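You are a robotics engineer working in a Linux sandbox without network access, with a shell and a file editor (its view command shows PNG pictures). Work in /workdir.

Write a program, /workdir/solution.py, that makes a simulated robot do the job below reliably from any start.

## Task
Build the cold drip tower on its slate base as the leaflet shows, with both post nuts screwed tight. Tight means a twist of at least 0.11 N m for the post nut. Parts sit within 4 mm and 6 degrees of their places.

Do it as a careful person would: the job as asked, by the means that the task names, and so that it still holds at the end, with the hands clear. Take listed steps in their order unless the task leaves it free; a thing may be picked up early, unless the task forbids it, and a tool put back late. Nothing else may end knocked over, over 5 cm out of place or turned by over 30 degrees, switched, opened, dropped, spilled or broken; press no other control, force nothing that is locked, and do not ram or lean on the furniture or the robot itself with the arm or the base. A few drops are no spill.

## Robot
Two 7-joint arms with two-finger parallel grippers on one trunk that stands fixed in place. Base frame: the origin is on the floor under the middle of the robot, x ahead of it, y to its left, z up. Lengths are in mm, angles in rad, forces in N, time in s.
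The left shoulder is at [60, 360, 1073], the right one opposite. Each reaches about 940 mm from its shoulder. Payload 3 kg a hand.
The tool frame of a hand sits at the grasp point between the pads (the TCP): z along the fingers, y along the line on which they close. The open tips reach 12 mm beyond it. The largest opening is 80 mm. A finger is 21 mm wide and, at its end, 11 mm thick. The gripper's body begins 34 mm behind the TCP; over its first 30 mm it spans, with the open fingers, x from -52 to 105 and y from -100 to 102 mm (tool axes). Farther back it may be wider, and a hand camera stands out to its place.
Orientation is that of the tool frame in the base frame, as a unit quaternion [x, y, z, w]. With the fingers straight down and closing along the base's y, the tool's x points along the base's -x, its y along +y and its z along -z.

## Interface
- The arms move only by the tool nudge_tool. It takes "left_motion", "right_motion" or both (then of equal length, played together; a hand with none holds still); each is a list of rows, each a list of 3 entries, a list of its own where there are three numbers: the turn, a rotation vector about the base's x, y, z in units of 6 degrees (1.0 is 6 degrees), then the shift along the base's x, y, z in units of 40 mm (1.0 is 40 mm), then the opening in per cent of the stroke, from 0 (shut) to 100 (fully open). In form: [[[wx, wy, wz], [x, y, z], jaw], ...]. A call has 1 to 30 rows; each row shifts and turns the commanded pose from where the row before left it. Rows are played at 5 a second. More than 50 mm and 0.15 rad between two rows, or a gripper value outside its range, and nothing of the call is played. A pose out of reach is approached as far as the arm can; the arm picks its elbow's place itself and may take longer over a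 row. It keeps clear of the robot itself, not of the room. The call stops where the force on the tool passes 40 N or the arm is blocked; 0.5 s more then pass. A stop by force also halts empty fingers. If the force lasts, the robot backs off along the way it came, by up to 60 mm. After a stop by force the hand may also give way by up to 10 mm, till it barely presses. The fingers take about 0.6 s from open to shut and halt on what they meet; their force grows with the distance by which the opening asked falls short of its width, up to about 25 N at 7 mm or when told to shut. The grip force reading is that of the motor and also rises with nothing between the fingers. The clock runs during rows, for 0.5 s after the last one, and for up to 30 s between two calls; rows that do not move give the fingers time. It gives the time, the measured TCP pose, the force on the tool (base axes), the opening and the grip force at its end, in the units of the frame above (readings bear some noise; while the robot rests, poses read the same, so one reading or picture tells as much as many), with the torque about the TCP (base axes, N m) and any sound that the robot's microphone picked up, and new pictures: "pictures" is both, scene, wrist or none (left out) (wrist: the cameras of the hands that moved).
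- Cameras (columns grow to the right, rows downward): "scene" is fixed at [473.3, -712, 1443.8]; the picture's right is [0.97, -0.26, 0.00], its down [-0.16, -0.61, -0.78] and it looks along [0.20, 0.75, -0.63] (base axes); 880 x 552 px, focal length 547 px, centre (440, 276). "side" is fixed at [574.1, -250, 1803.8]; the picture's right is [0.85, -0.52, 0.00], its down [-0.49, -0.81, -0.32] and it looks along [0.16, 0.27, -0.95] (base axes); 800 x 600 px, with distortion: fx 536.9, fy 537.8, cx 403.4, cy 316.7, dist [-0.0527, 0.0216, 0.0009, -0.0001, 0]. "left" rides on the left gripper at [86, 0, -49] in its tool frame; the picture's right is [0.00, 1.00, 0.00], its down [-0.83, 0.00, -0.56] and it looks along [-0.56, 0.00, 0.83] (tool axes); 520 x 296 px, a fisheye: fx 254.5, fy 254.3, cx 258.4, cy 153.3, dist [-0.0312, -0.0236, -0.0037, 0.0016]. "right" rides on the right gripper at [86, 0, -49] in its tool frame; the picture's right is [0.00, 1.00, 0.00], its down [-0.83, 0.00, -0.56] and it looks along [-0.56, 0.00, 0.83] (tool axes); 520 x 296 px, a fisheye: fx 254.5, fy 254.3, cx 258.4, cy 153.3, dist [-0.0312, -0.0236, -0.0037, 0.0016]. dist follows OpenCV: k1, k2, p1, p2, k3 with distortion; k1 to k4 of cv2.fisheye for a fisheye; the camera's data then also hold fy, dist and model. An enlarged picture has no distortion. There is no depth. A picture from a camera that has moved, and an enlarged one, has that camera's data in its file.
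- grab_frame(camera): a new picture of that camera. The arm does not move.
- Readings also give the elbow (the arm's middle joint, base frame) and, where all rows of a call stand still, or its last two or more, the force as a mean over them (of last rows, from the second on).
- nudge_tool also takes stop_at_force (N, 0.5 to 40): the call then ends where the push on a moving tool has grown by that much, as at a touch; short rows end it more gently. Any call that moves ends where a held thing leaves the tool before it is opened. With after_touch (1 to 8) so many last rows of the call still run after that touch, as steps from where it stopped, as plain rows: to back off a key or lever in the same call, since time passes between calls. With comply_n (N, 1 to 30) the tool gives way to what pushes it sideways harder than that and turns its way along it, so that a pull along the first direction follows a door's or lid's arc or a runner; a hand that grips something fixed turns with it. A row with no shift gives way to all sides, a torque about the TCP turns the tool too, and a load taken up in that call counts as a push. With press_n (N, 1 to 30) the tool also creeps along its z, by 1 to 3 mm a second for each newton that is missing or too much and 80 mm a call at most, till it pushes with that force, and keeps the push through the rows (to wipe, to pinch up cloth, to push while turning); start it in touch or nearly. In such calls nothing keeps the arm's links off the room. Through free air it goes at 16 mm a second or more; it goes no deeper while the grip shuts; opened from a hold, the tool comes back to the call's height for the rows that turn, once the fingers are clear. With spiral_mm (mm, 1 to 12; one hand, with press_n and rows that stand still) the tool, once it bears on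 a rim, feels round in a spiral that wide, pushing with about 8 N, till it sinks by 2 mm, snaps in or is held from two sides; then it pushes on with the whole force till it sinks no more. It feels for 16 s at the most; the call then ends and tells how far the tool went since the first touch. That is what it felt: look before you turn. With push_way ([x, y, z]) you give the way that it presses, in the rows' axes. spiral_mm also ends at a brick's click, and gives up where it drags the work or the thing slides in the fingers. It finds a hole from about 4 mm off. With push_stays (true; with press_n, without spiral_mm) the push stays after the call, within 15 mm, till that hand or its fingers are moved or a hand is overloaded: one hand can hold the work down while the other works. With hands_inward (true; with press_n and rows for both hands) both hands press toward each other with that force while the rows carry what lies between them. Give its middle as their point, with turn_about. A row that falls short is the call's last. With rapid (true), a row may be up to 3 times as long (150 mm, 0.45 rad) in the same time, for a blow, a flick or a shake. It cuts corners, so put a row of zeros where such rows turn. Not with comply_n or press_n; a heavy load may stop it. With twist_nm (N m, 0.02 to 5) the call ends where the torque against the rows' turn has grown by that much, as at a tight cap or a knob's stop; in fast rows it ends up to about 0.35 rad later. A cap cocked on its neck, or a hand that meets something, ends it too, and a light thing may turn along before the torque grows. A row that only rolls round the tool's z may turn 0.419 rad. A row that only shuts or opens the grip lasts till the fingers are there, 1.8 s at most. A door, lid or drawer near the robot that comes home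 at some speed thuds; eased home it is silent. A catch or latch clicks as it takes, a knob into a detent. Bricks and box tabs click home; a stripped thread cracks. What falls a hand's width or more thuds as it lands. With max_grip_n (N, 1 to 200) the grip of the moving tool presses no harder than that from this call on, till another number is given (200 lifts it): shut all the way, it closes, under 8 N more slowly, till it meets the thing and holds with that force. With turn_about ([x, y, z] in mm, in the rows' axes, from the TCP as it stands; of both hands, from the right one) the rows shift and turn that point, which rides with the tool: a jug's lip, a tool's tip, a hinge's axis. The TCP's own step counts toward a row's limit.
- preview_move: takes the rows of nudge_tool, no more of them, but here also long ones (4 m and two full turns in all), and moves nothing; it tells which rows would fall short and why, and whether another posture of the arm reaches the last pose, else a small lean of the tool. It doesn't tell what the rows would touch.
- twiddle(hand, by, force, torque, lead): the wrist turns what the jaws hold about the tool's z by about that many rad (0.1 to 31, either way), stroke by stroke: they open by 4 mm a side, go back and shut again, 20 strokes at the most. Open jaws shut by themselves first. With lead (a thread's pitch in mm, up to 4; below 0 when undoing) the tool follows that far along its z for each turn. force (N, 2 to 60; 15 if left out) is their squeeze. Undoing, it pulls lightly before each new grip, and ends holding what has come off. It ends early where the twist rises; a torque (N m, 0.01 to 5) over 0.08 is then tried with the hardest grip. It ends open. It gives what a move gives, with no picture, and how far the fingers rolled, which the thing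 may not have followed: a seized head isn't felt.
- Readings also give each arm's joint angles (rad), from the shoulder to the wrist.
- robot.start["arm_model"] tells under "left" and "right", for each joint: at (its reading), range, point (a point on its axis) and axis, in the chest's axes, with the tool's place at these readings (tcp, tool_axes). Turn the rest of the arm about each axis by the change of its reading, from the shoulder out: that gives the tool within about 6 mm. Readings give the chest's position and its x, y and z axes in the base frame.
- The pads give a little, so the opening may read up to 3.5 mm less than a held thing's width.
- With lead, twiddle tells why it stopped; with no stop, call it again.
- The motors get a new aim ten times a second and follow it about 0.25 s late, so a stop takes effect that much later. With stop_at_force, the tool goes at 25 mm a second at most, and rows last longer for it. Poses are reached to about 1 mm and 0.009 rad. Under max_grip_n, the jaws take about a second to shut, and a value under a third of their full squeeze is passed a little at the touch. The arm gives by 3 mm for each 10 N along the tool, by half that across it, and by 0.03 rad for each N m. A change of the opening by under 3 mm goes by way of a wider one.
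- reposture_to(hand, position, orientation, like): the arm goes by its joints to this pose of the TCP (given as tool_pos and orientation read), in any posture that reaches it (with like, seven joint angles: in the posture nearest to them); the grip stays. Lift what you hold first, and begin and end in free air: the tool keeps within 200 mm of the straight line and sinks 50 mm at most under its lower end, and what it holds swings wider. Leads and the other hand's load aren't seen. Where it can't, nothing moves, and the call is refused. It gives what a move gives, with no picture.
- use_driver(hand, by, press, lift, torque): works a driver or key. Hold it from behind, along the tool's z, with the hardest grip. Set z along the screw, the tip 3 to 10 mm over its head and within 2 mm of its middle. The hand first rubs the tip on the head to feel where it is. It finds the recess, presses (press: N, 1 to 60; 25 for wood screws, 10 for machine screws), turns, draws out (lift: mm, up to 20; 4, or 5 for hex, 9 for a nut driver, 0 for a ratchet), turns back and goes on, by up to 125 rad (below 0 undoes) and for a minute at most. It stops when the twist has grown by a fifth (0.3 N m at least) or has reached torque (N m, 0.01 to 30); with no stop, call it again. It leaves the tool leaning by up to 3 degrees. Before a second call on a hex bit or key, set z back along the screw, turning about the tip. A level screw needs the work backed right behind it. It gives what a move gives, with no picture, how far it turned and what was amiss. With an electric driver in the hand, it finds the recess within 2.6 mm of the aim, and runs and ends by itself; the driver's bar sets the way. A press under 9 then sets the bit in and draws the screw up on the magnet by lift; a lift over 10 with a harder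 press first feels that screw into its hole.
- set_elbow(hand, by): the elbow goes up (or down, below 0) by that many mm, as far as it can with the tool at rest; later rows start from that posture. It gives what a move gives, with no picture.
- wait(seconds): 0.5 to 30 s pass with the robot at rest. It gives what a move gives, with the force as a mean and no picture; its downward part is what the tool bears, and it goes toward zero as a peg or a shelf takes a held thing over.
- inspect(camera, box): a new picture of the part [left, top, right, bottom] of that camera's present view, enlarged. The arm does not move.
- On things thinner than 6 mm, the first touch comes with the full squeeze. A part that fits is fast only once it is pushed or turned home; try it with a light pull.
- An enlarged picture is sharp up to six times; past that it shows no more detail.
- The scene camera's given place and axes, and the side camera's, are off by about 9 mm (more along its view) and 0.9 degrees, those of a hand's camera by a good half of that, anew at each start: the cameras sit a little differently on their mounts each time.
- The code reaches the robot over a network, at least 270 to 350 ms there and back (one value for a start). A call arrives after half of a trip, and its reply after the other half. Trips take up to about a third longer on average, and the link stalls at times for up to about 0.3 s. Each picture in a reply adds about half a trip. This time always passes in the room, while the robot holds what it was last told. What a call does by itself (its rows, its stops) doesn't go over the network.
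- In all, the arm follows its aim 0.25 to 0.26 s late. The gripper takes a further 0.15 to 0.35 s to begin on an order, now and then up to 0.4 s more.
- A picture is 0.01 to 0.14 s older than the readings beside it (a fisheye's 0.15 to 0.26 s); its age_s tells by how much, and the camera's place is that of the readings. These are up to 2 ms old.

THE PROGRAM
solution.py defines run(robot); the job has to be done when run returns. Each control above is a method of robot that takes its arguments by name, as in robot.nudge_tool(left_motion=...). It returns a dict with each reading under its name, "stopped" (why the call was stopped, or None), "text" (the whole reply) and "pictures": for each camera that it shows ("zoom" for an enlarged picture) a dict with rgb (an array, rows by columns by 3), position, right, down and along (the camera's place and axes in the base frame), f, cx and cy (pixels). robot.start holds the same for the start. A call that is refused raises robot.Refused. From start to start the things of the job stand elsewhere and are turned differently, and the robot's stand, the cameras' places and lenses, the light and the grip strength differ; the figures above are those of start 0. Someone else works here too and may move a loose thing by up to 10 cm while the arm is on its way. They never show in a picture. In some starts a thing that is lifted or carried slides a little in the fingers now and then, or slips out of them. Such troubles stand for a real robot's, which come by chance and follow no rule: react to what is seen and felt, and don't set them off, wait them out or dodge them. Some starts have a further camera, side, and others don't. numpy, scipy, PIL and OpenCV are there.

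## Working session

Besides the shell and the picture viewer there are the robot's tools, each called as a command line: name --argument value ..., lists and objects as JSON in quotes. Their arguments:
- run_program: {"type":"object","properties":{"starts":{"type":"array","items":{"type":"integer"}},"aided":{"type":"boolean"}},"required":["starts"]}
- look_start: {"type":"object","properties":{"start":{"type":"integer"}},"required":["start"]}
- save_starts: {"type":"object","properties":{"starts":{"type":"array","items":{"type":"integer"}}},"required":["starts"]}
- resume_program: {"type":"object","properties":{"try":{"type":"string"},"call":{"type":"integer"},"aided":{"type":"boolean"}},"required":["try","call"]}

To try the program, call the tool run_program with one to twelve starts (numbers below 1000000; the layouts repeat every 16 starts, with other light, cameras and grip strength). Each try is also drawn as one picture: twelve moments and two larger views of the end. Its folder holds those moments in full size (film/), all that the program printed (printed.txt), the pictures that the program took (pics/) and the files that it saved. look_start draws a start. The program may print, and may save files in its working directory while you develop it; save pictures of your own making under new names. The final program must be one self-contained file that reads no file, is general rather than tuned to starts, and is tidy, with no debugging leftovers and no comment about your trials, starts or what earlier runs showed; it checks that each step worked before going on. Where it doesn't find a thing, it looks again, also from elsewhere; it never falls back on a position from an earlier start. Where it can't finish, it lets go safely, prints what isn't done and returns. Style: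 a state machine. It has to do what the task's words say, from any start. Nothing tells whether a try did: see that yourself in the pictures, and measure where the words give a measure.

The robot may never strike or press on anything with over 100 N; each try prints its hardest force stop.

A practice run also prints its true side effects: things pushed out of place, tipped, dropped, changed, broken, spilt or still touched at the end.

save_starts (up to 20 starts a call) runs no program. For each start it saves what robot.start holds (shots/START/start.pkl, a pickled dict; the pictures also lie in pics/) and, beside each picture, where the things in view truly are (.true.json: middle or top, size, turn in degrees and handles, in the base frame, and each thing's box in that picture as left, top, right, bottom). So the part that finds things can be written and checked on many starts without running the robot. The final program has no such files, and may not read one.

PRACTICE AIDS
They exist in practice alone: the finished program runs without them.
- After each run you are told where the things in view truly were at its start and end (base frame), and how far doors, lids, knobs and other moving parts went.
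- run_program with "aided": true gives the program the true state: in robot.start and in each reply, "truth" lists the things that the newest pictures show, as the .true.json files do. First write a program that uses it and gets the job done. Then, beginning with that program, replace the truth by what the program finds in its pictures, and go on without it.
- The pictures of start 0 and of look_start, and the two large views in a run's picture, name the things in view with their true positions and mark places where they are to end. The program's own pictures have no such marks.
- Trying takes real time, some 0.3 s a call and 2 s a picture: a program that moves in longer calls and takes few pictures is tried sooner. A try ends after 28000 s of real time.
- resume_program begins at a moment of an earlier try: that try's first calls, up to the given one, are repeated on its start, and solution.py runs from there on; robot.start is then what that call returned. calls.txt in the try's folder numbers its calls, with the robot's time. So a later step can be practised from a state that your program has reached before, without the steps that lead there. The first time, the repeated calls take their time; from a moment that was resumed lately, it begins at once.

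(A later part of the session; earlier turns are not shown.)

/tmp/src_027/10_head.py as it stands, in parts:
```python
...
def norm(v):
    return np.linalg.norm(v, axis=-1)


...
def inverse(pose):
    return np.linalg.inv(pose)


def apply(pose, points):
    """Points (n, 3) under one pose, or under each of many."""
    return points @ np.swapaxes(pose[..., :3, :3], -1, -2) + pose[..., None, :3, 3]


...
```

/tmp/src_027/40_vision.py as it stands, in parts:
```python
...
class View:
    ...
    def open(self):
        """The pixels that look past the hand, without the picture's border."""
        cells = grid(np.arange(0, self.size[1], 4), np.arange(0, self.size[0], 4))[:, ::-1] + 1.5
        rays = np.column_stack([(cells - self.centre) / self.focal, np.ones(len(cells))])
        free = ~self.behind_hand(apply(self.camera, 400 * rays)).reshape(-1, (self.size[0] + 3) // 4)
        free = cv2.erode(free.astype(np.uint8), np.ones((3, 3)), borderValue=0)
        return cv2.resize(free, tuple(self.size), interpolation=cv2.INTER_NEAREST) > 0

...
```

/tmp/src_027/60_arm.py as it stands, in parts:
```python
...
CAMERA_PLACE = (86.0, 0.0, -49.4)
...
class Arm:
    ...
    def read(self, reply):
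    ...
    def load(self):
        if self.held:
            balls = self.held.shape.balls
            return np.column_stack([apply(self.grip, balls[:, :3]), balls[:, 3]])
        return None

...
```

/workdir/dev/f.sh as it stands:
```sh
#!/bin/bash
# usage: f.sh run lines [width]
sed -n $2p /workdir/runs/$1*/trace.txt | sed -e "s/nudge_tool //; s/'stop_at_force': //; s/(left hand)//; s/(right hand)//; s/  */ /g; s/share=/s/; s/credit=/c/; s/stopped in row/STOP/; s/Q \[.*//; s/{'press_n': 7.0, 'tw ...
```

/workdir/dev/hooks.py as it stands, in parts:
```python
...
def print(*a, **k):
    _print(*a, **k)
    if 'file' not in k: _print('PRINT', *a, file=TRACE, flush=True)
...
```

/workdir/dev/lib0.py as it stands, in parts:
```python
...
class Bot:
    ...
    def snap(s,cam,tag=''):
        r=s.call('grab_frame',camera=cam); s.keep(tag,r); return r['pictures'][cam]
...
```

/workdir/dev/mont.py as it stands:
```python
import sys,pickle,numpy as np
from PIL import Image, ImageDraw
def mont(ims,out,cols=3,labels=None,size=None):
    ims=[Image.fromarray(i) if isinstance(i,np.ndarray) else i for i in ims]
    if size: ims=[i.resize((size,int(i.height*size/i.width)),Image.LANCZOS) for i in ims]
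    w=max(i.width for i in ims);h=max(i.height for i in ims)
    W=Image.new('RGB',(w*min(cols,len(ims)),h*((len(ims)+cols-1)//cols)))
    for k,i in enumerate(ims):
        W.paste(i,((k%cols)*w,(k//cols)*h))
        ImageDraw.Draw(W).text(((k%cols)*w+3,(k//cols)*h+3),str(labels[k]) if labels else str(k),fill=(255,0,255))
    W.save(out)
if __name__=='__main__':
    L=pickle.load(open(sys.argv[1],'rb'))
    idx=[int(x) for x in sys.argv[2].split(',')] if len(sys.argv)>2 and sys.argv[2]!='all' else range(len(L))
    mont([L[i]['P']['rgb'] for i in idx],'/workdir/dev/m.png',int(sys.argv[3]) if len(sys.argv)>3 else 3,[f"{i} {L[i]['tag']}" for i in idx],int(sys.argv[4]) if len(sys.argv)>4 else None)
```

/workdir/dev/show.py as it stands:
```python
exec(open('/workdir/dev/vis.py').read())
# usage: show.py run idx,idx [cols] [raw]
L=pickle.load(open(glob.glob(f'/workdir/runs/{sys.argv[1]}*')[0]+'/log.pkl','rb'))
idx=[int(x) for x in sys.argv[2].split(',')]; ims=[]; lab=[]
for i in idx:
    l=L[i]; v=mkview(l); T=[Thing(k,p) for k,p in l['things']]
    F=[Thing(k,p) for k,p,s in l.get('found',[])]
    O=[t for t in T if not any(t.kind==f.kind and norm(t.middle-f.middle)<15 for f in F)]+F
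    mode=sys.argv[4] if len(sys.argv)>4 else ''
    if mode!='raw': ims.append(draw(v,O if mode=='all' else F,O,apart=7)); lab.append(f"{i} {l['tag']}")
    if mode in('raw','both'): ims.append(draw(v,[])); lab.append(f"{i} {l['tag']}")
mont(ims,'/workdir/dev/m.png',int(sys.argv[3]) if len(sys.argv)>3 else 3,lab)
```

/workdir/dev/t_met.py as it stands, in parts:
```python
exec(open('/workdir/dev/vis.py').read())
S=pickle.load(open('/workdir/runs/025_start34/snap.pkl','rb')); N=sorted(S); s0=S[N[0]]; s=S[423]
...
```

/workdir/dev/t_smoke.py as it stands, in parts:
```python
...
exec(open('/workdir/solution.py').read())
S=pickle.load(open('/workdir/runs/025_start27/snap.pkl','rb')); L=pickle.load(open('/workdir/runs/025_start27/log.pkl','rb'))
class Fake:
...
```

```bash
cd /workdir; n=$(grep -n '^approach shelf' runs/027_start78/trace.txt | tail -1 | cut -d: -f1); grep -n '^approach shelf' runs/027_start78/trace.txt; bash dev/f.sh 027_start78 $n,$((n+150)) 210
```

```text
149:approach shelf #175 t=485.8 cpu=127 left cost=10 step=4 from=[825.1 136.  763.9] tilt=-12
339:approach shelf #325 t=831.3 cpu=158 right cost=17 step=10 from=[ 825.3 -114.1  763.9] tilt=-32
approach shelf #325 t=831.3 cpu=158 right cost=17 step=10 from=[ 825.3 -114.1 763.9] tilt=-32
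 v104 shelf s0.99 c0.72 d=[-0.2 -0.3 -0.1] at=[ 825.1 -114.5 758.8] lean=[0. 0.]
 #330 {6} p=[823.2, -123.1, 780.3] F=[0.1, -0.5, -0.2] M=[-0.02, -0.02, -0.02] gap=76.1 
grasp shelf #330 t=849.3 cpu=159
 v105 shelf s0.77 c0.24 d=[-0. 2.8 0.2] at=[ 825.1 -111.7 759. ] lean=[0. 0.]
 #332 {6} p=[825.0, -117.8, 775.5] F=[0.1, 0.4, 0.4] M=[0.02, 0.03, 0.01] gap=76.1 
lift shelf #333 t=853.8 cpu=159
 #334 {15} p=[824.6, -117.0, 810.1] F=[-0.1, -0.2, -0.7] M=[0.03, -0.03, -0.01] gap=54.8 
 v106 shelf s0.99 c0.28 d=[ 0. -0.3 -0.7] at=[ 825. -110.8 792.8] lean=[-0.1 1.2]
carry shelf #335 t=856.0 cpu=159
align shelf #337 t=866.8 cpu=160
 v107 shelf s0.97 c0.34 d=[-0. -0. -0.1] at=[ 663. 11. 1075.8] lean=[0.3 0.7]
 v107 pale post s0.00 c0.00 d=[0. 0. 0.] at=[665.4 83.8 906.9] lean=[0. 0.]
 v107 pale post s0.95 c0.86 d=[ 0.1 -0.2 0. ] at=[666.2 -64.3 906.9] lean=[0. 0.]
 #339 {5} p=[665.6, 3.7, 1078.0] F=[0.7, -0.5, -0.9] M=[0.01, -0.04, 0.01] gap=54.8 
 v108 shelf s0.97 c0.37 d=[-0. -0. -0.] at=[ 665.5 10.2 1060.9] lean=[ 0.2 -0.2]
 v108 pale post s0.00 c0.00 d=[-1. -1. 0.] at=[664.4 82.8 906.9] lean=[0. 0.]
 v108 pale post s0.86 c0.76 d=[-0.1 -0.2 0. ] at=[666. -64.4 906.9] lean=[0. 0.]
 #341 {5} p=[666.1, 3.5, 1069.4] F=[0.8, -0.4, -0.4] M=[0.04, -0.03, -0.01] gap=54.8 
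enter shelf #341 t=873.1 cpu=161 short=27.60 tool=[ 90.2 -0.1 -33. ]
 #342 {3.5} p=[666.2, 3.2, 1064.3] F=[-0.2, 0.2, 0.0] M=[0.06, 0.0, -0.02] gap=54.8 STOP 6 : FORCE
 v109 shelf s0.95 c0.13 d=[-0. 0. 6.3] at=[ 666.2 9.6 1053.5] lean=[-0.3 -3.2]
 v109 pale post s0.00 c0.00 d=[-1. -1. 0.] at=[664.4 82.8 906.9] lean=[0. 0.]
 v109 pale post s0.89 c0.75 d=[-0. 0. 0.] at=[666. -64.3 906.9] lean=[0. 0.]
 #344 {10} p=[666.5, 3.1, 1069.9] F=[-0.3, -0.2, -0.1] M=[0.0, 0.01, 0.0] gap=54.8 
 #345 {5} p=[665.2, 4.5, 1064.2] F=[-0.4, 0.0, 0.3] M=[-0.12, -0.01, 0.03] gap=54.8 STOP 5 : FORCE
 #346 {3.5} p=[665.0, 4.7, 1064.1] F=[-0.2, -0.4, 0.9] M=[-0.06, -0.06, 0.01] gap=54.8 STOP 3 : FORCE
 v110 shelf s0.82 c0.49 d=[-0.1 -0.2 -4.5] at=[ 664.8 10.2 1049.1] lean=[-0.1 0.7]
 v110 pale post s0.00 c0.00 d=[-1. -1. 0.] at=[664.4 82.8 906.9] lean=[0. 0.]
 v110 pale post s0.87 c0.77 d=[-0.4 -0.1 0. ] at=[665.6 -64.4 906.9] lean=[0. 0.]
 #348 {10} p=[664.6, 4.9, 1069.2] F=[0.2, -0.2, -0.5] M=[0.01, 0.01, -0.01] gap=54.8 
 #349 {5} p=[665.7, 3.4, 1066.5] F=[-0.1, 0.1, -1.1] M=[0.0, 0.02, 0.02] gap=54.8 
 #350 {3.5} p=[665.8, 3.3, 1064.3] F=[1.0, 0.1, 0.3] M=[-0.08, 0.0, -0.01] gap=54.8 STOP 5 : FORCE
 v111 shelf s0.81 c0.45 d=[-0.1 -0. -0.1] at=[ 665.5 8.9 1048.9] lean=[0.3 0.4]
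 v111 pale post s0.00 c0.00 d=[-1. -1. 0.] at=[664.4 82.8 906.9] lean=[0. 0.]
 v111 pale post s0.90 c0.79 d=[ 0.2 -0. 0. ] at=[666. -64.4 906.9] lean=[0. 0.]
 #352 {10} p=[665.7, 3.3, 1069.6] F=[-0.5, 0.9, -0.7] M=[-0.01, 0.0, 0.0] gap=54.8 
 #353 {5} p=[664.9, 3.8, 1067.0] F=[0.1, -0.1, -0.2] M=[-0.01, 0.0, 0.02] gap=54.8 
 #354 {3.5} p=[665.2, 3.9, 1064.3] F=[0.3, 0.2, 1.0] M=[-0.07, -0.01, 0.02] gap=54.8 STOP 4 : FORCE
 v112 shelf s0.84 c0.47 d=[ 0. -0.5 0.1] at=[ 664.9 8.9 1048.9] lean=[0. 0.]
 v112 pale post s0.00 c0.00 d=[-1. -1. 0.] at=[664.4 82.8 906.9] lean=[0. 0.]
 v112 pale post s0.90 c0.79 d=[-0. -0.1 0. ] at=[665.9 -64.5 906.9] lean=[0. 0.]
 #356 {10} p=[664.8, 4.1, 1069.6] F=[0.3, -0.3, -0.4] M=[-0.01, -0.03, -0.03] gap=54.8 
 #357 {5} p=[666.4, 4.1, 1066.5] F=[-0.4, -0.1, -0.4] M=[0.04, 0.0, -0.02] gap=54.8 
 #358 {3.5} p=[666.6, 4.2, 1064.1] F=[-0.2, 0.3, 1.4] M=[0.07, 0.03, -0.01] gap=54.8 STOP 5 : FORCE
 v113 shelf s0.86 c0.49 d=[ 0.1 -1.4 0. ] at=[ 666.7 8.2 1048.9] lean=[-0.3 0.2]
 v113 pale post s0.00 c0.00 d=[-1. -1. 0.] at=[664.4 82.8 906.9] lean=[0. 0.]
 v113 pale post s0.89 c0.77 d=[0.2 0.1 0. ] at=[666.1 -64.3 906.9] lean=[0. 0.]
 #360 {10} p=[666.4, 4.4, 1069.7] F=[0.0, -0.4, -0.1] M=[-0.02, 0.01, 0.0] gap=54.8 
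 #361 {5} p=[665.9, 9.0, 1066.6] F=[0.0, 0.3, 0.1] M=[0.02, 0.01, 0.0] gap=54.8 
 #362 {3.5} p=[665.6, 8.6, 1057.4] F=[0.2, -0.3, 1.3] M=[-0.18, 0.02, -0.01] gap=54.8 
 v114 shelf s0.19 c0.01 d=[ 0.2 2.6 -4.1] at=[ 666.2 14.8 1038.1] lean=[ 0. -1.9]
 v114 shelf s0.70 c0.14 d=[-0. -6.5 22.2] at=[ 665.9 5.6 1064.4] lean=[ 0.1 -12.3]
 v114 pale post s0.00 c0.00 d=[-1. -1. 0.] at=[664.4 82.8 906.9] lean=[0. 0.]
 v114 pale post s0.94 c0.83 d=[ 0.1 -0.3 0. ] at=[666.1 -64.7 906.9] lean=[0. 0.]
 #364 {10} p=[666.2, 8.8, 1061.7] F=[-0.4, -1.6, 0.1] M=[0.0, 0.01, 0.02] gap=54.8 
PRINT enter: the shelf has turned in the fingers
recover shelf #364 t=907.1 cpu=165
 TRUTH []
 #366 {15} p=[666.2, 8.8, 1062.6] F=[0.5, -0.2, -1.0] M=[0.0, 0.0, 0.04] gap=54.8 
carry shelf #366 t=908.6 cpu=165
align shelf #367 t=911.1 cpu=165
 v115 shelf s0.57 c0.11 d=[ 0.1 -1.5 5.4] at=[ 663.5 9.1 1082.8] lean=[ 0.3 -3.1]
 v115 shelf s0.00 c0.00 d=[ 0.1 3. 15.6] at=[ 663.5 13.5 1093. ] lean=[ 0.2 -8.2]
 v115 pale post s0.00 c0.00 d=[-1. -1. 0.] at=[664.4 82.8 906.9] lean=[0. 0.]
 v115 pale post s0.00 c0.00 d=[-1. -1. 0.] at=[665.1 -65.6 906.9] lean=[0. 0.]
 #369 {5} p=[665.0, 11.5, 1052.5] F=[-0.3, -1.2, -0.1] M=[-0.01, 0.0, -0.01] gap=55.1 STOP 8 : FORCE
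 v116 shelf s0.00 c0.00 d=[ 0. -1.5 4.9] at=[ 665.4 7.7 1070.6] lean=[ 0.1 -3. ]
 v116 shelf s0.37 c0.00 d=[ 0. -1.3 9.5] at=[ 665.4 8. 1075.2] lean=[ 0.1 -6.3]
 v116 pale post s0.00 c0.00 d=[-1. -1. 0.] at=[664.4 82.8 906.9] lean=[0. 0.]
 v116 pale post s0.00 c0.00 d=[-1. -1. 0.] at=[665.1 -65.6 906.9] lean=[0. 0.]
 #371 {5} p=[664.8, 12.5, 1052.9] F=[0.0, 0.1, 2.5] M=[-0.17, -0.02, -0.02] gap=55.1 STOP 3 : FORCE
enter shelf #371 t=917.0 cpu=166 short=58.62 tool=[ 90.1 -0.3 -15.1]
 #372 {3.5} p=[665.6, 12.7, 1052.3] F=[0.0, -0.2, 1.7] M=[-0.05, -0.04, -0.03] gap=55.1 STOP 4 : FORCE
 v117 shelf s0.39 c0.00 d=[ 0. 1.1 -0. ] at=[ 665.7 10. 1074.7] lean=[-0.1 -6. ]
 v117 shelf s0.37 c0.00 d=[ 0. 0.1 -0.1] at=[ 665.7 8.9 1074.7] lean=[-0.2 -6.1]
 v117 pale post s0.00 c0.00 d=[-1. -1. 0.] at=[664.4 82.8 906.9] lean=[0. 0.]
 v117 pale post s0.00 c0.00 d=[-1. -1. 0.] at=[665.1 -65.6 906.9] lean=[0. 0.]
 #374 {10} p=[665.6, 12.7, 1057.0] F=[0.6, -0.4, -1.5] M=[0.01, -0.02, -0.04] gap=55.1 
 #375 {5} p=[665.6, 12.1, 1052.3] F=[0.4, -0.1, 0.1] M=[0.01, -0.01, 0.02] gap=55.1 STOP 4 : FORCE
 #376 {3.5} p=[665.7, 12.4, 1052.5] F=[-0.5, -0.1, 1.3] M=[0.14, -0.02, -0.01] gap=55.1 STOP 3 : FORCE
 v118 shelf s0.37 c0.00 d=[ 0. -2. -0.2] at=[ 665.9 8.6 1074.8] lean=[-0. -4.]
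 v118 shelf s0.37 c0.00 d=[ 0. -2. -0.2] at=[ 665.9 8.6 1074.8] lean=[-0. -4.]
 v118 pale post s0.00 c0.00 d=[-1. -1. 0.] at=[664.4 82.8 906.9] lean=[0. 0.]
 v118 pale post s0.00 c0.00 d=[-1. -1. 0.] at=[665.1 -65.6 906.9] lean=[0. 0.]
 #378 {10} p=[665.7, 12.1, 1057.2] F=[-0.1, 0.2, -0.2] M=[-0.01, -0.03, 0.01] gap=55.1 
 #379 {5} p=[665.4, 10.5, 1039.8] F=[0.1, -0.4, 1.0] M=[0.15, -0.06, 0.01] gap=55.1 STOP 8 : FORCE
 #380 {3.5} p=[665.4, 10.8, 1039.6] F=[0.6, -0.2, 0.0] M=[-0.01, 0.05, 0.0] gap=55.1 STOP 4 : FORCE
 v119 shelf s0.39 c0.00 d=[-0. 2. -0.] at=[ 665.5 10.3 1062.2] lean=[-0.1 -1.1]
 v119 shelf s0.75 c0.00 d=[ 0.1 -8. -0.1] at=[ 665.6 0.2 1062.1] lean=[-0.1 -1.2]
 v119 pale post s0.02 c0.01 d=[ 1. -0. 0.] at=[666.4 83.8 906.9] lean=[0. 0.]
 v119 pale post s0.00 c0.00 d=[-1. -1. 0.] at=[665.1 -65.6 906.9] lean=[0. 0.]
 #382 {10} p=[665.1, 10.7, 1044.8] F=[-0.1, -0.3, -0.1] M=[0.0, -0.02, -0.02] gap=55.1 
 #383 {5} p=[664.6, 15.5, 1040.6] F=[0.2, -0.4, 0.6] M=[0.09, 0.01, -0.03] gap=55.1 STOP 5 : FORCE
 #384 {3.5} p=[665.4, 14.1, 1040.1] F=[0.0, -1.1, 1.9] M=[0.12, 0.03, 0.04] gap=55.1 STOP 3 : FORCE
 v120 shelf s0.72 c0.00 d=[-1. 0. -0.] at=[ 664.4 3.6 1062.5] lean=[ 0. -0.6]
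 v120 pale post s0.05 c0.02 d=[-1. -1. 0.] at=[664.4 82.8 906.9] lean=[0. 0.]
 v120 pale post s0.00 c0.00 d=[-1. -1. 0.] at=[665.1 -65.6 906.9] lean=[0. 0.]
 #386 {10} p=[665.4, 14.1, 1044.9] F=[-0.4, -0.2, -1.1] M=[-0.01, -0.01, 0.01] gap=55.1 
 #387 {5} p=[665.8, 16.2, 1040.6] F=[-0.2, -0.3, 0.7] M=[0.05, -0.03, -0.02] gap=55.1 STOP 4 : FORCE
 #388 {3.5} p=[665.9, 16.5, 1040.4] F=[0.3, -0.3, 0.4] M=[0.06, 0.0, -0.01] gap=55.1 STOP 4 : FORCE
 v121 shelf s0.72 c0.00 d=[-0. -0. 0.] at=[ 665.1 6.2 1063. ] lean=[-0.2 -0.3]
 v121 pale post s0.06 c0.03 d=[-0. -0. 0.] at=[665.4 83.8 906.9] lean=[0. 0.]
 v121 pale post s0.00 c0.00 d=[-1. -1. 0.] at=[665.1 -65.6 906.9] lean=[0. 0.]
 #390 {10} p=[666.1, 16.5, 1044.7] F=[-1.3, -0.3, -0.3] M=[0.04, 0.01, 0.02] gap=55.1 
 #391 {5} p=[665.4, 18.5, 1040.7] F=[0.2, -1.0, 0.6] M=[0.05, 0.0, 0.01] gap=55.1 STOP 4 : FORCE
 #392 {3.5} p=[665.7, 18.4, 1040.6] F=[0.0, -0.2, 1.2] M=[-0.04, 0.02, -0.01] gap=55.1 STOP 3 : FORCE
 v122 shelf s0.68 c0.00 d=[-0. 1. -0.] at=[ 664.8 9.1 1063.4] lean=[-0. -0.1]
 v122 shelf s0.39 c0.00 d=[-0. 4. -0.1] at=[ 664.8 12.1 1063.3] lean=[ 0. -0.1]
 v122 pale post s0.04 c0.02 d=[ 1. -0. 0.] at=[666.4 83.8 906.9] lean=[0. 0.]
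 v122 pale post s0.00 c0.00 d=[-1. -1. 0.] at=[665.1 -65.6 906.9] lean=[0. 0.]
 #394 {10} p=[665.6, 18.4, 1045.4] F=[-0.5, -0.8, -0.3] M=[-0.02, 0.02, 0.0] gap=55.1 
 #395 {5} p=[666.5, 17.0, 1040.7] F=[0.3, -0.3, 0.5] M=[0.02, -0.02, 0.02] gap=55.1 STOP 4 : FORCE
 #396 {3.5} p=[666.0, 17.5, 1040.7] F=[0.2, -0.6, 0.5] M=[0.01, 0.03, 0.02] gap=55.1 STOP 4 : FORCE
 v123 shelf s0.49 c0.00 d=[-0. 1. -0.] at=[ 664.8 9.2 1063.1] lean=[ 0. -0.1]
 v123 shelf s0.41 c0.00 d=[-0. 2. -0.] at=[ 664.8 10.2 1063.1] lean=[ 0. -0.]
 v123 pale post s0.04 c0.02 d=[1. 1. 0.] at=[666.4 84.8 906.9] lean=[0. 0.]
 v123 pale post s0.00 c0.00 d=[-1. -1. 0.] at=[665.1 -65.6 906.9] lean=[0. 0.]
 #398 {10} p=[665.7, 17.4, 1045.3] F=[0.6, -0.2, -1.2] M=[0.0, -0.01, -0.01] gap=55.1 
 #399 {5} p=[666.6, 18.0, 1040.5] F=[-0.7, 0.1, 0.6] M=[-0.01, 0.02, 0.03] gap=55.1 STOP 4 : FORCE
PRINT enter: the shelf does not enter its seat
recover shelf #399 t=957.9 cpu=170
 TRUTH []
 #401 {15} p=[666.4, 17.7, 1051.9] F=[-0.3, -1.0, 0.0] M=[-0.01, -0.01, 0.01] gap=55.1 
carry shelf #401 t=959.9 cpu=170
PRINT carry: the shelf can't be set down as it is held
recover shelf #401 t=959.9 cpu=170
 TRUTH []
 #403 {15} p=[666.2, 17.5, 1052.6] F=[-0.4, -0.3, -0.4] M=[-0.04, -0.01, -0.01] gap=55.1 
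carry shelf #403 t=961.4 cpu=170
PRINT carry: the shelf can't be set down as it is held
recover shelf #403 t=961.4 cpu=170
 TRUTH []
carry shelf #404 t=961.4 cpu=170
PRINT carry: the shelf can't be set down as it is held
recover shelf #404 t=961.4 cpu=170
 TRUTH []
let_go shelf #405 t=961.4 cpu=170
 #406 {4} p=[666.6, 17.7, 1040.4] F=[-0.1, -0.5, 0.2] M=[-0.02, 0.03, -0.03] gap=55.1 STOP 5 : FORCE
release shelf #406 t=964.4 cpu=170 short=0.07 tool=[90.5 -0.1 -9.3]
verify shelf #408 t=968.6 cpu=170
 TRUTH []
 v124 shelf s0.42 c0.24 d=[ 3. 1. -6.] at=[ 668.5 10.4 1057. ] lean=[0. 0.1]
PRINT verify: the shelf is not seen in its place
recover shelf #410 t=968.6 cpu=170
 TRUTH []
withdraw shelf #411 t=968.6 cpu=171
 #413 {15} p=[666.5, 1.8, 1139.2] F=[0.0, 0.1, -0.8] M=[-0.01, 0.0, 0.01] gap=76.4 
recheck shelf #413 t=974.2 cpu=171
 v125 shelf s0.30 c0.16 d=[3.9 3.5 4.4] at=[ 669.5 13. 1067.4] lean=[-0.8 -0.5]
 examine shelf [ 665.5 9.5 1068. ] v126 -> [ 669.4 12.9 1072.4] 1 0.3 0.16
```

```bash
cd /workdir; python3 dev/show.py 027_start78 104,105,106,107,108,109 3 both; grep -h '^approach shelf' runs/02[567]_start*/trace.txt | sed -E 's/.*(left|right) cost=([0-9]+) step=([0-9a-zA-Z]+).*tilt=(.*)/\3 \4/' | sort | uniq -c
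```

```text
      6 10 -12
     13 10 -22
      6 10 -32
      2 10 -42
      3 10 -52
      1 10 -6
      3 4 -0
     16 4 -12
      1 4 -32
      9 4 0
      1 None -32
      1 None -42
```

View /workdir/dev/m.png

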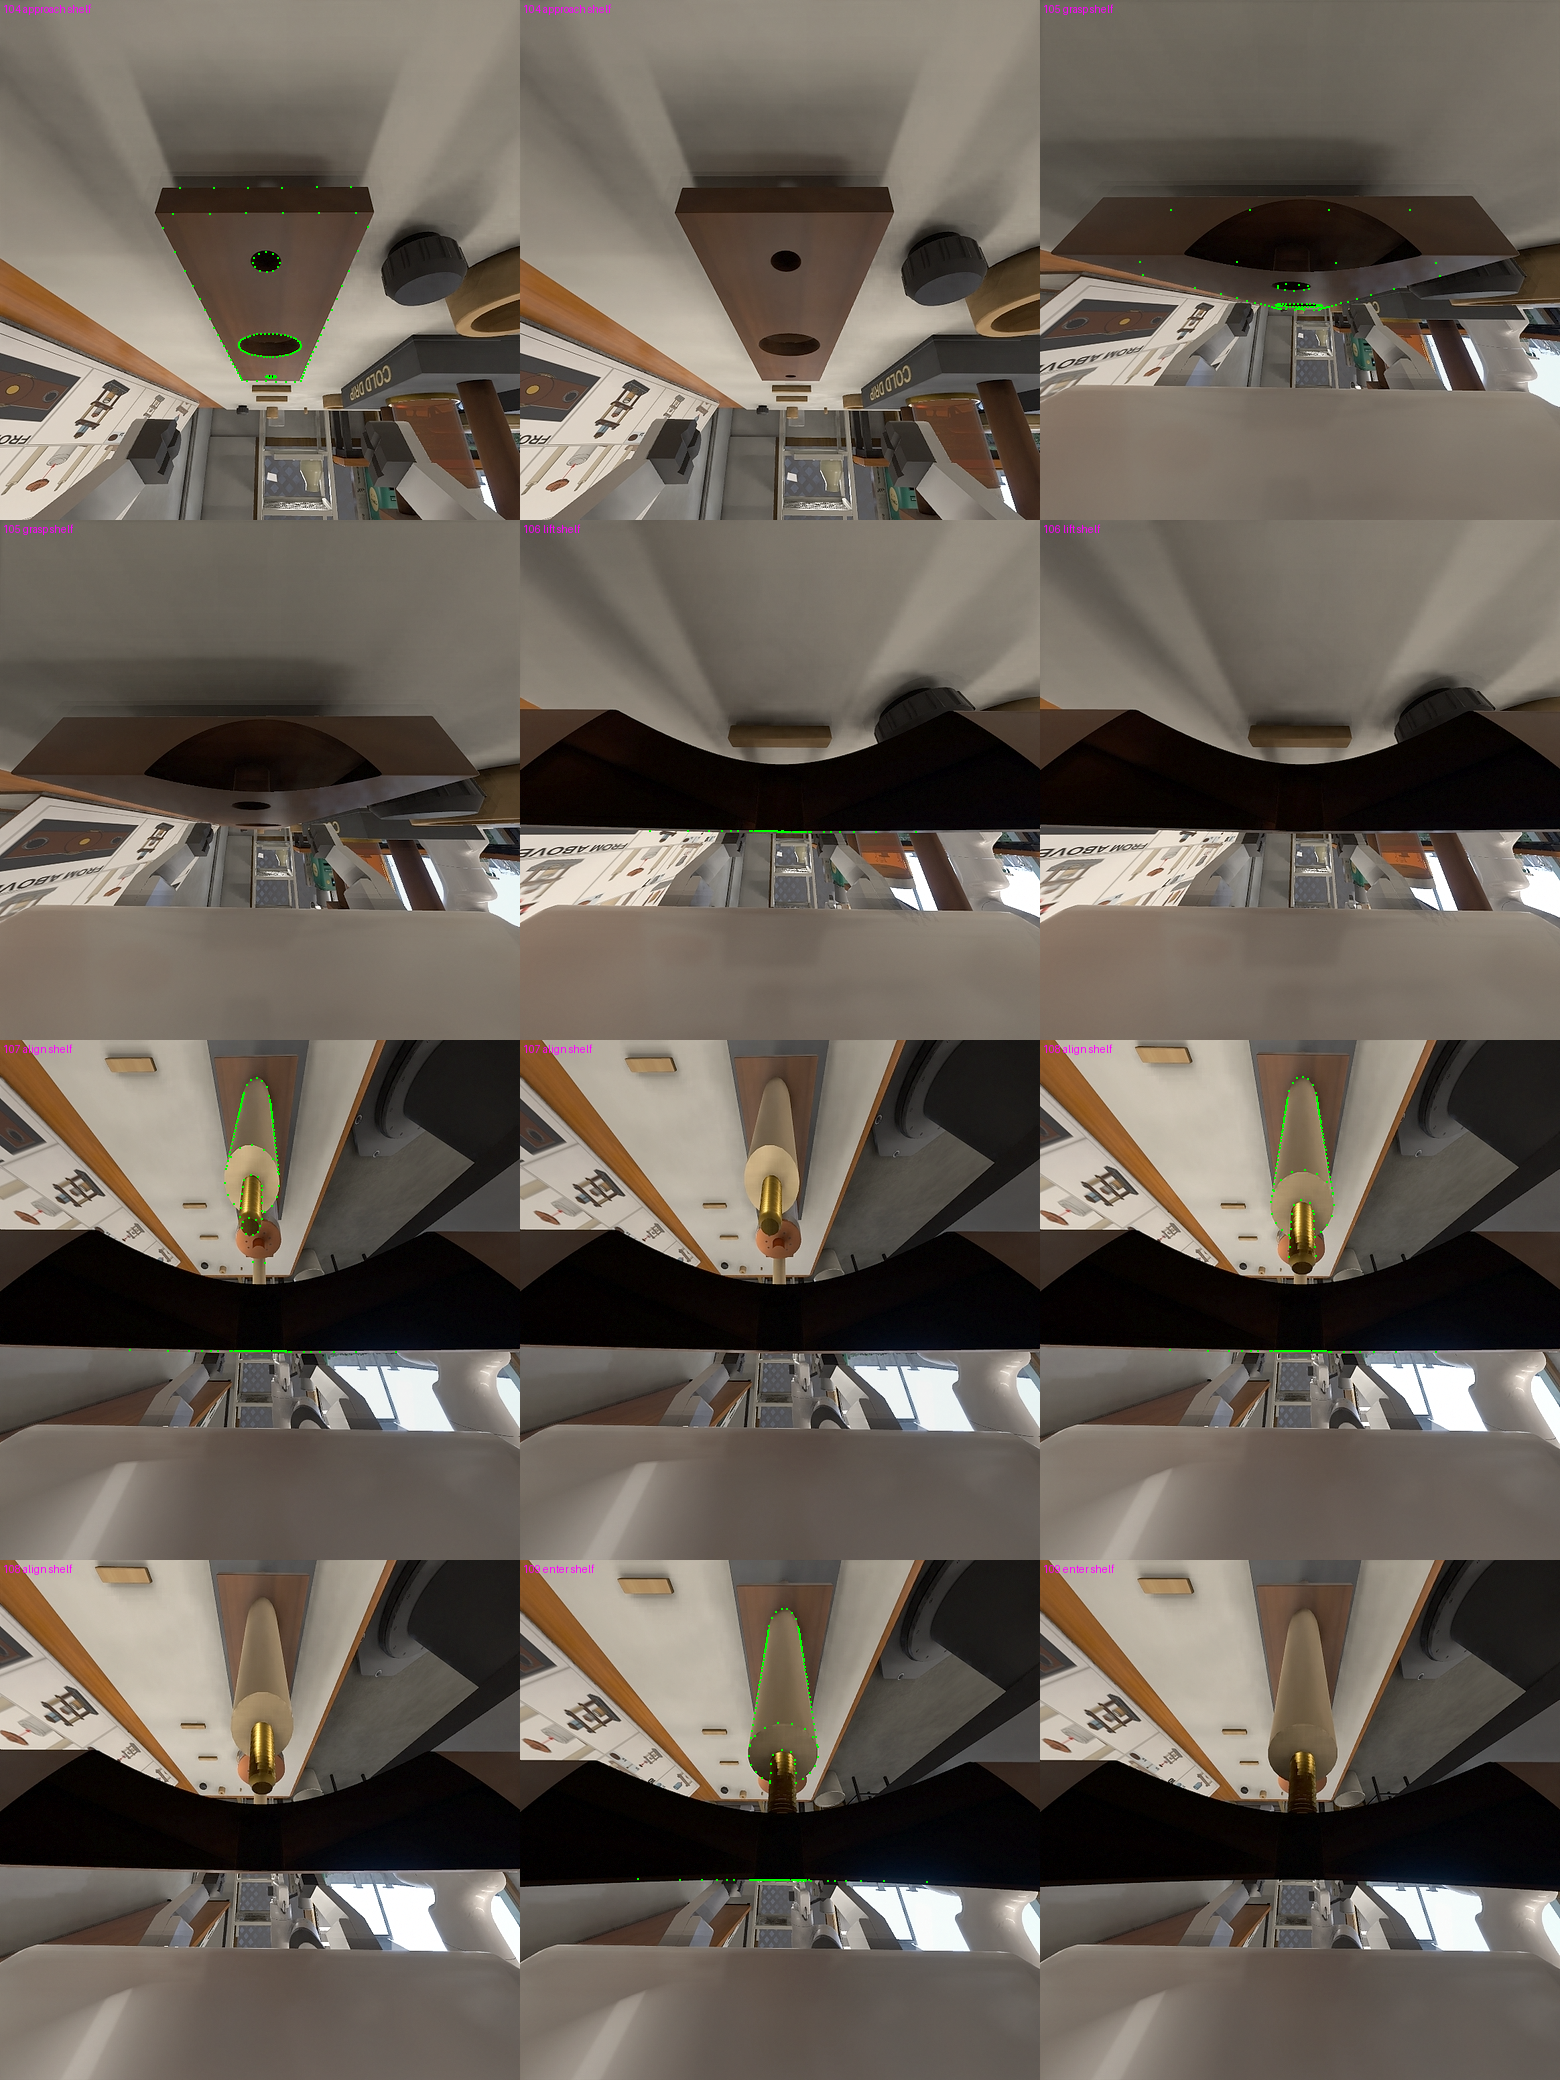

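```bash
cd /workdir; cat > dev/t_shelfgrips.py <<'EOF'
exec(open('/workdir/dev/vis.py').read())
import re
for d in sorted(glob.glob('/workdir/runs/02[567]_start*')):
    try: S=pickle.load(open(d+'/snap.pkl','rb'))
    except Exception: continue
    T=open(d+'/trace.txt').read()
    for n,s in S.items():
        if s['state']!='approach': continue
        k,p=s['things'][s['job'][0]]
        if k!='shelf': continue
        g=inverse(p)@s['job'][4]; tl=np.degrees(np.arccos(min(1,-g[2,2])))*np.sign(g[2,0]); cam=apply(g,np.array([CAMERA_PLACE]))[0]
        seg=T[T.index(f'approach shelf #{n} '):]; seg=seg[:seg.find('\nchoose')]
        probes=len(re.findall(r"'stop_at_force': 10}",seg))
        d1=re.findall(r'shelf share=(\S+) credit=(\S+) d=\[([^\]]*)\]',seg)
        print(d[14:],'y0',round(s['things'][0][1][1,3]),'y',round(p[1,3]),'LR'[s['job'][3]],'step',s['job'][2],'cost %.0f tilt %.0f short %.0f'%(s['job'][5],tl,norm(g[:2,3])),'cam',np.abs(cam[0]).round(),cam[2].round()-10,'probes',probes,[(a,b,' '.join(c.split())) for a,b,c in d1[1:3]])
EOF
python3 dev/t_shelfgrips.py | grep -v 'tilt -\?0 short 0'
```

```text
025_start24 y0 -140 y -15 R step 4 cost 21 tilt 32 short 42 cam 5.0 94.0 probes 0 [('0.95', '0.81', '0.1 0.5 -0.2'), ('0.96', '0.76', '-0. -0.2 -0.2')]
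025_start24 y0 -140 y -265 R step 10 cost 12 tilt -32 short 5 cam 104.0 3.0 probes 0 [('0.85', '0.26', '-0.1 0.2 0.2'), ('0.79', '0.27', '0.1 -2.6 0.4')]
025_start27 y0 -90 y 35 L step 10 cost 16 tilt -32 short 22 cam 121.0 3.0 probes 0 [('0.81', '0.63', '-3.3 -0.8 0.'), ('0.94', '0.64', '0. 0.1 1.3')]
025_start28 y0 60 y -65 R step 10 cost 13 tilt -22 short 22 cam 120.0 19.0 probes 0 [('0.97', '0.58', '0.2 0.1 -0.'), ('0.94', '0.49', '-0.5 0.4 -0.1')]
025_start30 y0 10 y 135 L step 4 cost 10 tilt -12 short 0 cam 94.0 35.0 probes 0 [('0.92', '0.84', '0.1 0. 0.'), ('0.88', '0.79', '-0.5 0.4 0.4')]
025_start30 y0 10 y -115 R step 10 cost 11 tilt -22 short 22 cam 120.0 19.0 probes 0 [('0.90', '0.39', '-0.1 0. -0.'), ('0.88', '0.30', '0.3 -0.4 0.6')]
025_start32 y0 10 y 135 L step 4 cost 10 tilt -12 short 0 cam 94.0 35.0 probes 0 [('0.86', '0.76', '-0.1 -0. -0.1'), ('0.91', '0.76', '0.2 -0. -0.1')]
025_start32 y0 10 y -115 R step 10 cost 25 tilt 52 short 42 cam 28.0 104.0 probes 0 [('0.93', '0.85', '0.1 -0. -0.'), ('0.98', '0.89', '0.7 -0.6 -0.6')]
025_start34 y0 -40 y 85 L step 10 cost 12 tilt -22 short 22 cam 120.0 19.0 probes 1 [('0.94', '0.70', '0.2 0.2 -0.1'), ('0.96', '0.66', '-1.1 -0.4 0.3')]
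025_start36 y0 10 y 135 L step 4 cost 10 tilt -12 short 0 cam 94.0 35.0 probes 0 [('0.84', '0.77', '0.1 -0. 0.1'), ('0.83', '0.74', '0. 0.7 0.2')]
025_start36 y0 10 y -115 R step 10 cost 11 tilt -22 short 22 cam 120.0 19.0 probes 10 [('0.92', '0.50', '-0.3 0.5 0.1'), ('0.92', '0.41', '-0.4 0.4 0.5')]
025_start39 y0 10 y -115 R step 4 cost 11 tilt -12 short 5 cam 99.0 35.0 probes 0 [('0.91', '0.61', '-0. -0. -0.'), ('0.91', '0.57', '-0.4 -0.2 0.')]
025_start39 y0 10 y 135 L step 10 cost 11 tilt -22 short 22 cam 120.0 19.0 probes 0 [('0.90', '0.74', '0. -0.1 0.1'), ('0.93', '0.74', '0.2 -0. 0.1')]
026_start41 y0 -40 y -165 R step 4 cost 11 tilt 0 short 22 cam 64.0 52.0 probes 0 [('0.95', '0.81', '-0. 0.2 0.5'), ('0.87', '0.73', '-0.6 -0.1 -0.')]
026_start41 y0 -40 y 85 L step 10 cost 14 tilt -12 short 42 cam 136.0 35.0 probes 0 [('0.99', '0.86', '0.1 -0.2 0.2'), ('0.97', '0.80', '0.1 0.2 0.1')]
026_start42 y0 -40 y -165 R step 4 cost 11 tilt 0 short 22 cam 64.0 52.0 probes 0 [('0.95', '0.78', '-0. 0.1 -0.2'), ('0.91', '0.68', '-1. -0. -0.')]
026_start42 y0 -40 y 85 L step 10 cost 14 tilt -12 short 42 cam 136.0 35.0 probes 0 [('0.94', '0.89', '-0.2 -0.3 -0.1'), ('0.97', '0.88', '0.4 -0.3 -0.6')]
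026_start45 y0 -40 y 85 L step 10 cost 16 tilt -32 short 5 cam 104.0 3.0 probes 0 [('0.86', '0.70', '-0.2 0.2 0.'), ('0.89', '0.62', '-0. -1.1 0.4')]
026_start47 y0 -40 y 86 L step 10 cost 13 tilt -12 short 42 cam 136.0 35.0 probes 0 [('0.87', '0.77', '0. -0.2 0.'), ('0.92', '0.76', '0. -0.4 -0.1')]
026_start48 y0 10 y 135 L step 4 cost 10 tilt -12 short 0 cam 94.0 35.0 probes 0 [('0.89', '0.83', '-0.2 0. 0.1'), ('0.92', '0.81', '0.5 0.1 0.2')]
026_start48 y0 10 y -115 R step 10 cost 25 tilt 52 short 42 cam 28.0 104.0 probes 0 [('0.93', '0.86', '-0. 0.5 -0.2'), ('0.97', '0.88', '0. 0.8 -0.9')]
026_start49 y0 60 y -65 R step 10 cost 26 tilt 52 short 42 cam 28.0 104.0 probes 0 [('0.91', '0.83', '0.1 -0.2 -0.1'), ('0.98', '0.88', '0.9 -0.1 -0.8')]
026_start51 y0 10 y -115 R step 4 cost 10 tilt -12 short 5 cam 99.0 35.0 probes 0 [('0.93', '0.66', '-0.1 0.1 0.1'), ('0.88', '0.60', '-0.2 -0. 0.1')]
026_start51 y0 10 y 135 L step 10 cost 14 tilt 22 short 22 cam 39.0 84.0 probes 0 [('0.90', '0.82', '-0.1 -0.2 -0.3'), ('0.96', '0.85', '-0.7 0.5 -0.4')]
026_start52 y0 10 y 135 L step 4 cost 10 tilt -12 short 0 cam 94.0 35.0 probes 0 [('0.87', '0.77', '0.1 0.2 0.2'), ('0.90', '0.74', '1.2 -0.1 0.4')]
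026_start52 y0 10 y -115 R step 10 cost 14 tilt 22 short 22 cam 39.0 84.0 probes 0 [('0.88', '0.76', '-0.1 -0.1 -0.2'), ('0.95', '0.85', '-0.3 -0. -0.3')]
026_start53 y0 -40 y 86 L step 10 cost 13 tilt -12 short 42 cam 136.0 35.0 probes 0 [('0.96', '0.87', '-0.1 -0.5 0.2'), ('0.97', '0.81', '-0.3 0.3 -0.3')]
026_start56 y0 -140 y -15 R step None cost 20 tilt 42 short 42 cam 11.0 101.0 probes 0 [('0.83', '0.77', '-0.2 -0.2 -0.2'), ('0.84', '0.75', '0. 0.1 -0.4')]
026_start56 y0 -140 y 180 R step 10 cost 6 tilt -12 short 0 cam 94.0 35.0 probes 0 [('0.92', '0.62', '0. 0.1 0.'), ('0.87', '0.51', '-0.2 -0.2 -0.')]
026_start56 y0 -140 y 174 L step 10 cost 9 tilt -12 short 5 cam 99.0 35.0 probes 0 [('0.92', '0.85', '0.2 0.3 0.1'), ('0.88', '0.81', '-1.1 -0.1 0.1')]
027_start64 y0 9 y 134 L step 4 cost 10 tilt -12 short 5 cam 99.0 35.0 probes 0 [('0.91', '0.77', '-0.1 0. 0.'), ('0.91', '0.73', '-0.4 0.4 0.1')]
027_start64 y0 9 y -116 R step 10 cost 27 tilt 42 short 54 cam 23.0 101.0 probes 0 [('0.89', '0.80', '0.1 0. -0.'), ('0.95', '0.83', '-0.3 0.3 -0.2')]
027_start65 y0 61 y 186 L step 4 cost 9 tilt 12 short 0 cam 74.0 71.0 probes 0 [('0.82', '0.70', '0.1 0.3 -0.6'), ('0.82', '0.68', '-0.3 0.2 0.1')]
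027_start65 y0 61 y -64 R step 10 cost 27 tilt 42 short 54 cam 23.0 101.0 probes 0 [('0.91', '0.77', '-0. 0.1 -0.2'), ('0.87', '0.78', '0.2 -0.4 -0.8')]
027_start66 y0 -40 y -165 R step 4 cost 9 tilt 12 short 0 cam 74.0 71.0 probes 0 [('0.81', '0.69', '-0. -0.3 -0.1'), ('0.89', '0.72', '-1.6 0.1 0.1')]
027_start66 y0 -40 y 85 L step 10 cost 17 tilt 22 short 42 cam 19.0 84.0 probes 0 [('0.86', '0.73', '-0.1 -0.1 -0.'), ('0.88', '0.76', '-0.7 -0.9 -0.')]
027_start68 y0 10 y 135 L step 4 cost 10 tilt -12 short 5 cam 99.0 35.0 probes 0 [('0.88', '0.77', '-0.1 0.1 -0.'), ('0.88', '0.72', '-0. -0.2 -0.1')]
027_start68 y0 10 y -115 R step 10 cost 16 tilt 22 short 42 cam 19.0 84.0 probes 0 [('1.00', '0.87', '-0.1 0.1 -0.3'), ('1.00', '0.84', '0.3 -0.2 -0.3')]
027_start69 y0 -40 y 85 L step 10 cost 16 tilt 22 short 42 cam 19.0 84.0 probes 0 [('0.92', '0.79', '0.6 -0.2 -0.1'), ('0.88', '0.76', '-0.1 -0.1 -0.7')]
027_start69 y0 -40 y 86 L step 10 cost 17 tilt -32 short 5 cam 104.0 3.0 probes 0 [('0.93', '0.68', '0.2 -0.1 -0.1'), ('0.95', '0.60', '-0. -0.5 0.')]
027_start71 y0 10 y -115 R step 4 cost 11 tilt -12 short 5 cam 99.0 35.0 probes 0 [('0.96', '0.64', '0.2 0.1 0.1'), ('0.92', '0.56', '0.3 0.1 -0.1')]
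027_start71 y0 10 y 135 L step 10 cost 16 tilt 22 short 42 cam 19.0 84.0 probes 0 [('0.94', '0.86', '-0.2 -0.2 -0.3'), ('0.85', '0.75', '0.2 0.2 -0.1')]
027_start72 y0 -140 y -14 R step None cost 18 tilt 32 short 42 cam 5.0 94.0 probes 0 [('0.97', '0.82', '0.1 -0.1 0.1'), ('0.96', '0.78', '0.2 -0.1 -0.1')]
027_start72 y0 -140 y -265 R step 4 cost 8 tilt 12 short 0 cam 74.0 71.0 probes 0 [('0.75', '0.61', '0.2 -0. 0.'), ('0.88', '0.71', '0. -0.4 0.5')]
027_start72 y0 -140 y 180 R step 10 cost 6 tilt -6 short 0 cam 91.0 44.0 probes 0 [('0.85', '0.65', '0.1 0.3 0.1'), ('0.88', '0.59', '0.8 -0.2 0.2')]
027_start73 y0 -40 y -165 R step 4 cost 15 tilt 0 short 22 cam 64.0 52.0 probes 0 [('0.95', '0.82', '0. 0.2 -0.4'), ('0.91', '0.78', '0.8 -0.1 0.1')]
027_start73 y0 -40 y 86 L step 10 cost 16 tilt 22 short 42 cam 19.0 84.0 probes 0 [('0.98', '0.88', '-0.2 0.4 -0.1'), ('0.91', '0.79', '0.6 -0.2 -0.1')]
027_start77 y0 -40 y -165 R step 4 cost 9 tilt 12 short 0 cam 74.0 71.0 probes 0 [('0.73', '0.61', '0.1 0.1 0.2'), ('0.86', '0.72', '-0.5 0.3 0.3')]
027_start77 y0 -40 y 85 L step 10 cost 17 tilt -32 short 5 cam 104.0 3.0 probes 0 [('0.78', '0.55', '2.3 -0.3 0.1'), ('0.87', '0.51', '-0. 0.7 0.8')]
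027_start78 y0 10 y 136 L step 4 cost 10 tilt -12 short 5 cam 99.0 35.0 probes 0 [('0.87', '0.80', '0.1 -0.2 0.2'), ('0.88', '0.79', '-0.3 -0.1 -0.4')]
027_start78 y0 10 y -114 R step 10 cost 17 tilt -32 short 5 cam 104.0 3.0 probes 13 [('0.77', '0.24', '-0. 2.8 0.2'), ('0.99', '0.28', '0. -0.3 -0.7')]
027_start79 y0 -40 y -165 R step 4 cost 10 tilt 12 short 0 cam 74.0 71.0 probes 0 [('0.79', '0.61', '-0.4 0.1 -0.2'), ('0.91', '0.69', '-0.8 -0.4 0.3')]
027_start79 y0 -40 y 85 L step 10 cost 17 tilt 22 short 42 cam 19.0 84.0 probes 0 [('0.96', '0.86', '0. -0.1 -0.'), ('0.96', '0.83', '1.1 0.6 -0.3')]
```

```bash
cd /workdir; bash dev/f.sh 027_start69 305,350 200; python3 dev/show.py 027_start70 33,34,35,36,38,39 3 raw
```

```text
 TRUTH [('preader', [665, -39, 970], 89, 0)]
 v98 spreader s0.92 c0.68 d=[0. 0.3 0.1] at=[664. -40. 959.4] lean=[-0.1 0.1]
 v98 spreader s0.85 c0.63 d=[0. 0.2 0. ] at=[664. -40.1 959.4] lean=[0. 0.]
choose spreader #305 t=800.6 cpu=147
approach shelf #305 t=800.6 cpu=147 left cost=16 step=10 from=[824.5 84.7 763.4] tilt=-22
 v99 shelf s0.99 c0.92 d=[-0.4 -0. -0.1] at=[824.1 84.7 758.3] lean=[-0. -0.]
 #311 {6} p=[823.9, 130.7, 778.3] F=[-0.6, 0.2, 0.4] M=[0.03, 0.01, -0.01] gap=75.6 
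grasp shelf #311 t=823.8 cpu=148
 v100 shelf s0.92 c0.79 d=[ 0.6 -0.2 -0.1] at=[824.7 84.5 758.2] lean=[-0. -0.]
 #313 {6} p=[826.2, 126.4, 772.8] F=[0.1, 0.3, -0.5] M=[0.03, 0.0, 0.01] gap=75.6 
lift shelf #314 t=828.4 cpu=148
 #315 {15} p=[824.8, 126.6, 772.6] F=[-0.5, -0.3, 0.4] M=[-0.01, -0.34, 0.24] gap=56.1 STOP 3 : FORCE
PRINT lift: the shelf does not come up
recover shelf #315 t=829.8 cpu=148
 TRUTH [('r shelf', [825, 85, 763], -90, 0)]
lift shelf #316 t=829.8 cpu=148
 #317 {15} p=[824.8, 126.6, 772.5] F=[1.2, -0.9, 0.4] M=[-0.03, -0.3, 0.17] gap=56.1 STOP 3 : FORCE
PRINT lift: the shelf does not come up
recover shelf #317 t=831.8 cpu=148
 TRUTH [('r shelf', [825, 85, 763], -90, 0)]
lift shelf #318 t=831.8 cpu=148
 #319 {15} p=[824.9, 126.9, 773.2] F=[0.2, -0.3, -0.2] M=[0.04, -0.03, 0.01] gap=55.2 STOP 3 : FORCE
PRINT lift: the shelf does not come up
recover shelf #319 t=833.8 cpu=148
 TRUTH [('r shelf', [825, 85, 763], -90, 0)]
lift shelf #320 t=833.8 cpu=148
 #321 {15} p=[825.3, 125.6, 808.9] F=[0.3, -0.1, -1.9] M=[0.0, 0.01, -0.03] gap=55.2 
 v101 shelf s0.88 c0.76 d=[-0.1 -0.1 -0.7] at=[824.7 83.7 793.9] lean=[-0.3 -0.3]
carry shelf #322 t=836.7 cpu=149
align shelf #323 t=839.0 cpu=149
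 v102 shelf s0.93 c0.78 d=[-0. 0.2 0. ] at=[823.1 85.2 791.7] lean=[ 0.1 -0.2]
 #325 {5} p=[826.1, 125.9, 793.2] F=[-0.1, 0.2, 0.3] M=[0.0, -0.03, 0.03] gap=0.1 STOP 6 : the held thing left the tool; the commanded pose is now the measured one
PRINT align: the left hand has lost what it held
recover shelf #325 t=842.6 cpu=149
 TRUTH []
withdraw shelf #326 t=842.6 cpu=149
 #328 {15} p=[827.3, 140.5, 830.6] F=[0.7, -0.5, -0.8] M=[-0.02, 0.01, 0.01] gap=76.0 
recheck shelf #328 t=847.4 cpu=149
 v103 shelf s0.88 c0.85 d=[0.2 1.9 0.9] at=[824.9 86.4 759.1] lean=[ 0.5 -0. ]
 examine shelf [824.7 84.5 763.2] v104 -> [825. 86.4 764.1] 1 0.88 0.85
choose shelf #333 t=859.6 cpu=151
approach shelf #333 t=859.6 cpu=151 left cost=17 step=10 from=[825. 86.4 764.1] tilt=-32
 #334 {} p=[824.4, 124.9, 825.1] F=[0.7, -0.3, 0.4] M=[-0.01, 0.0, -0.03] gap=76.0 
 v105 shelf s0.93 c0.88 d=[-0. 0.7 -0.4] at=[824.9 87.1 758.7] lean=[ 0.5 -0. ]
 #337 {6} p=[822.9, 97.1, 778.0] F=[0.5, -0.1, 0.8] M=[-0.02, 0.0, 0.02] gap=76.0 
grasp shelf #337 t=871.3 cpu=152
```

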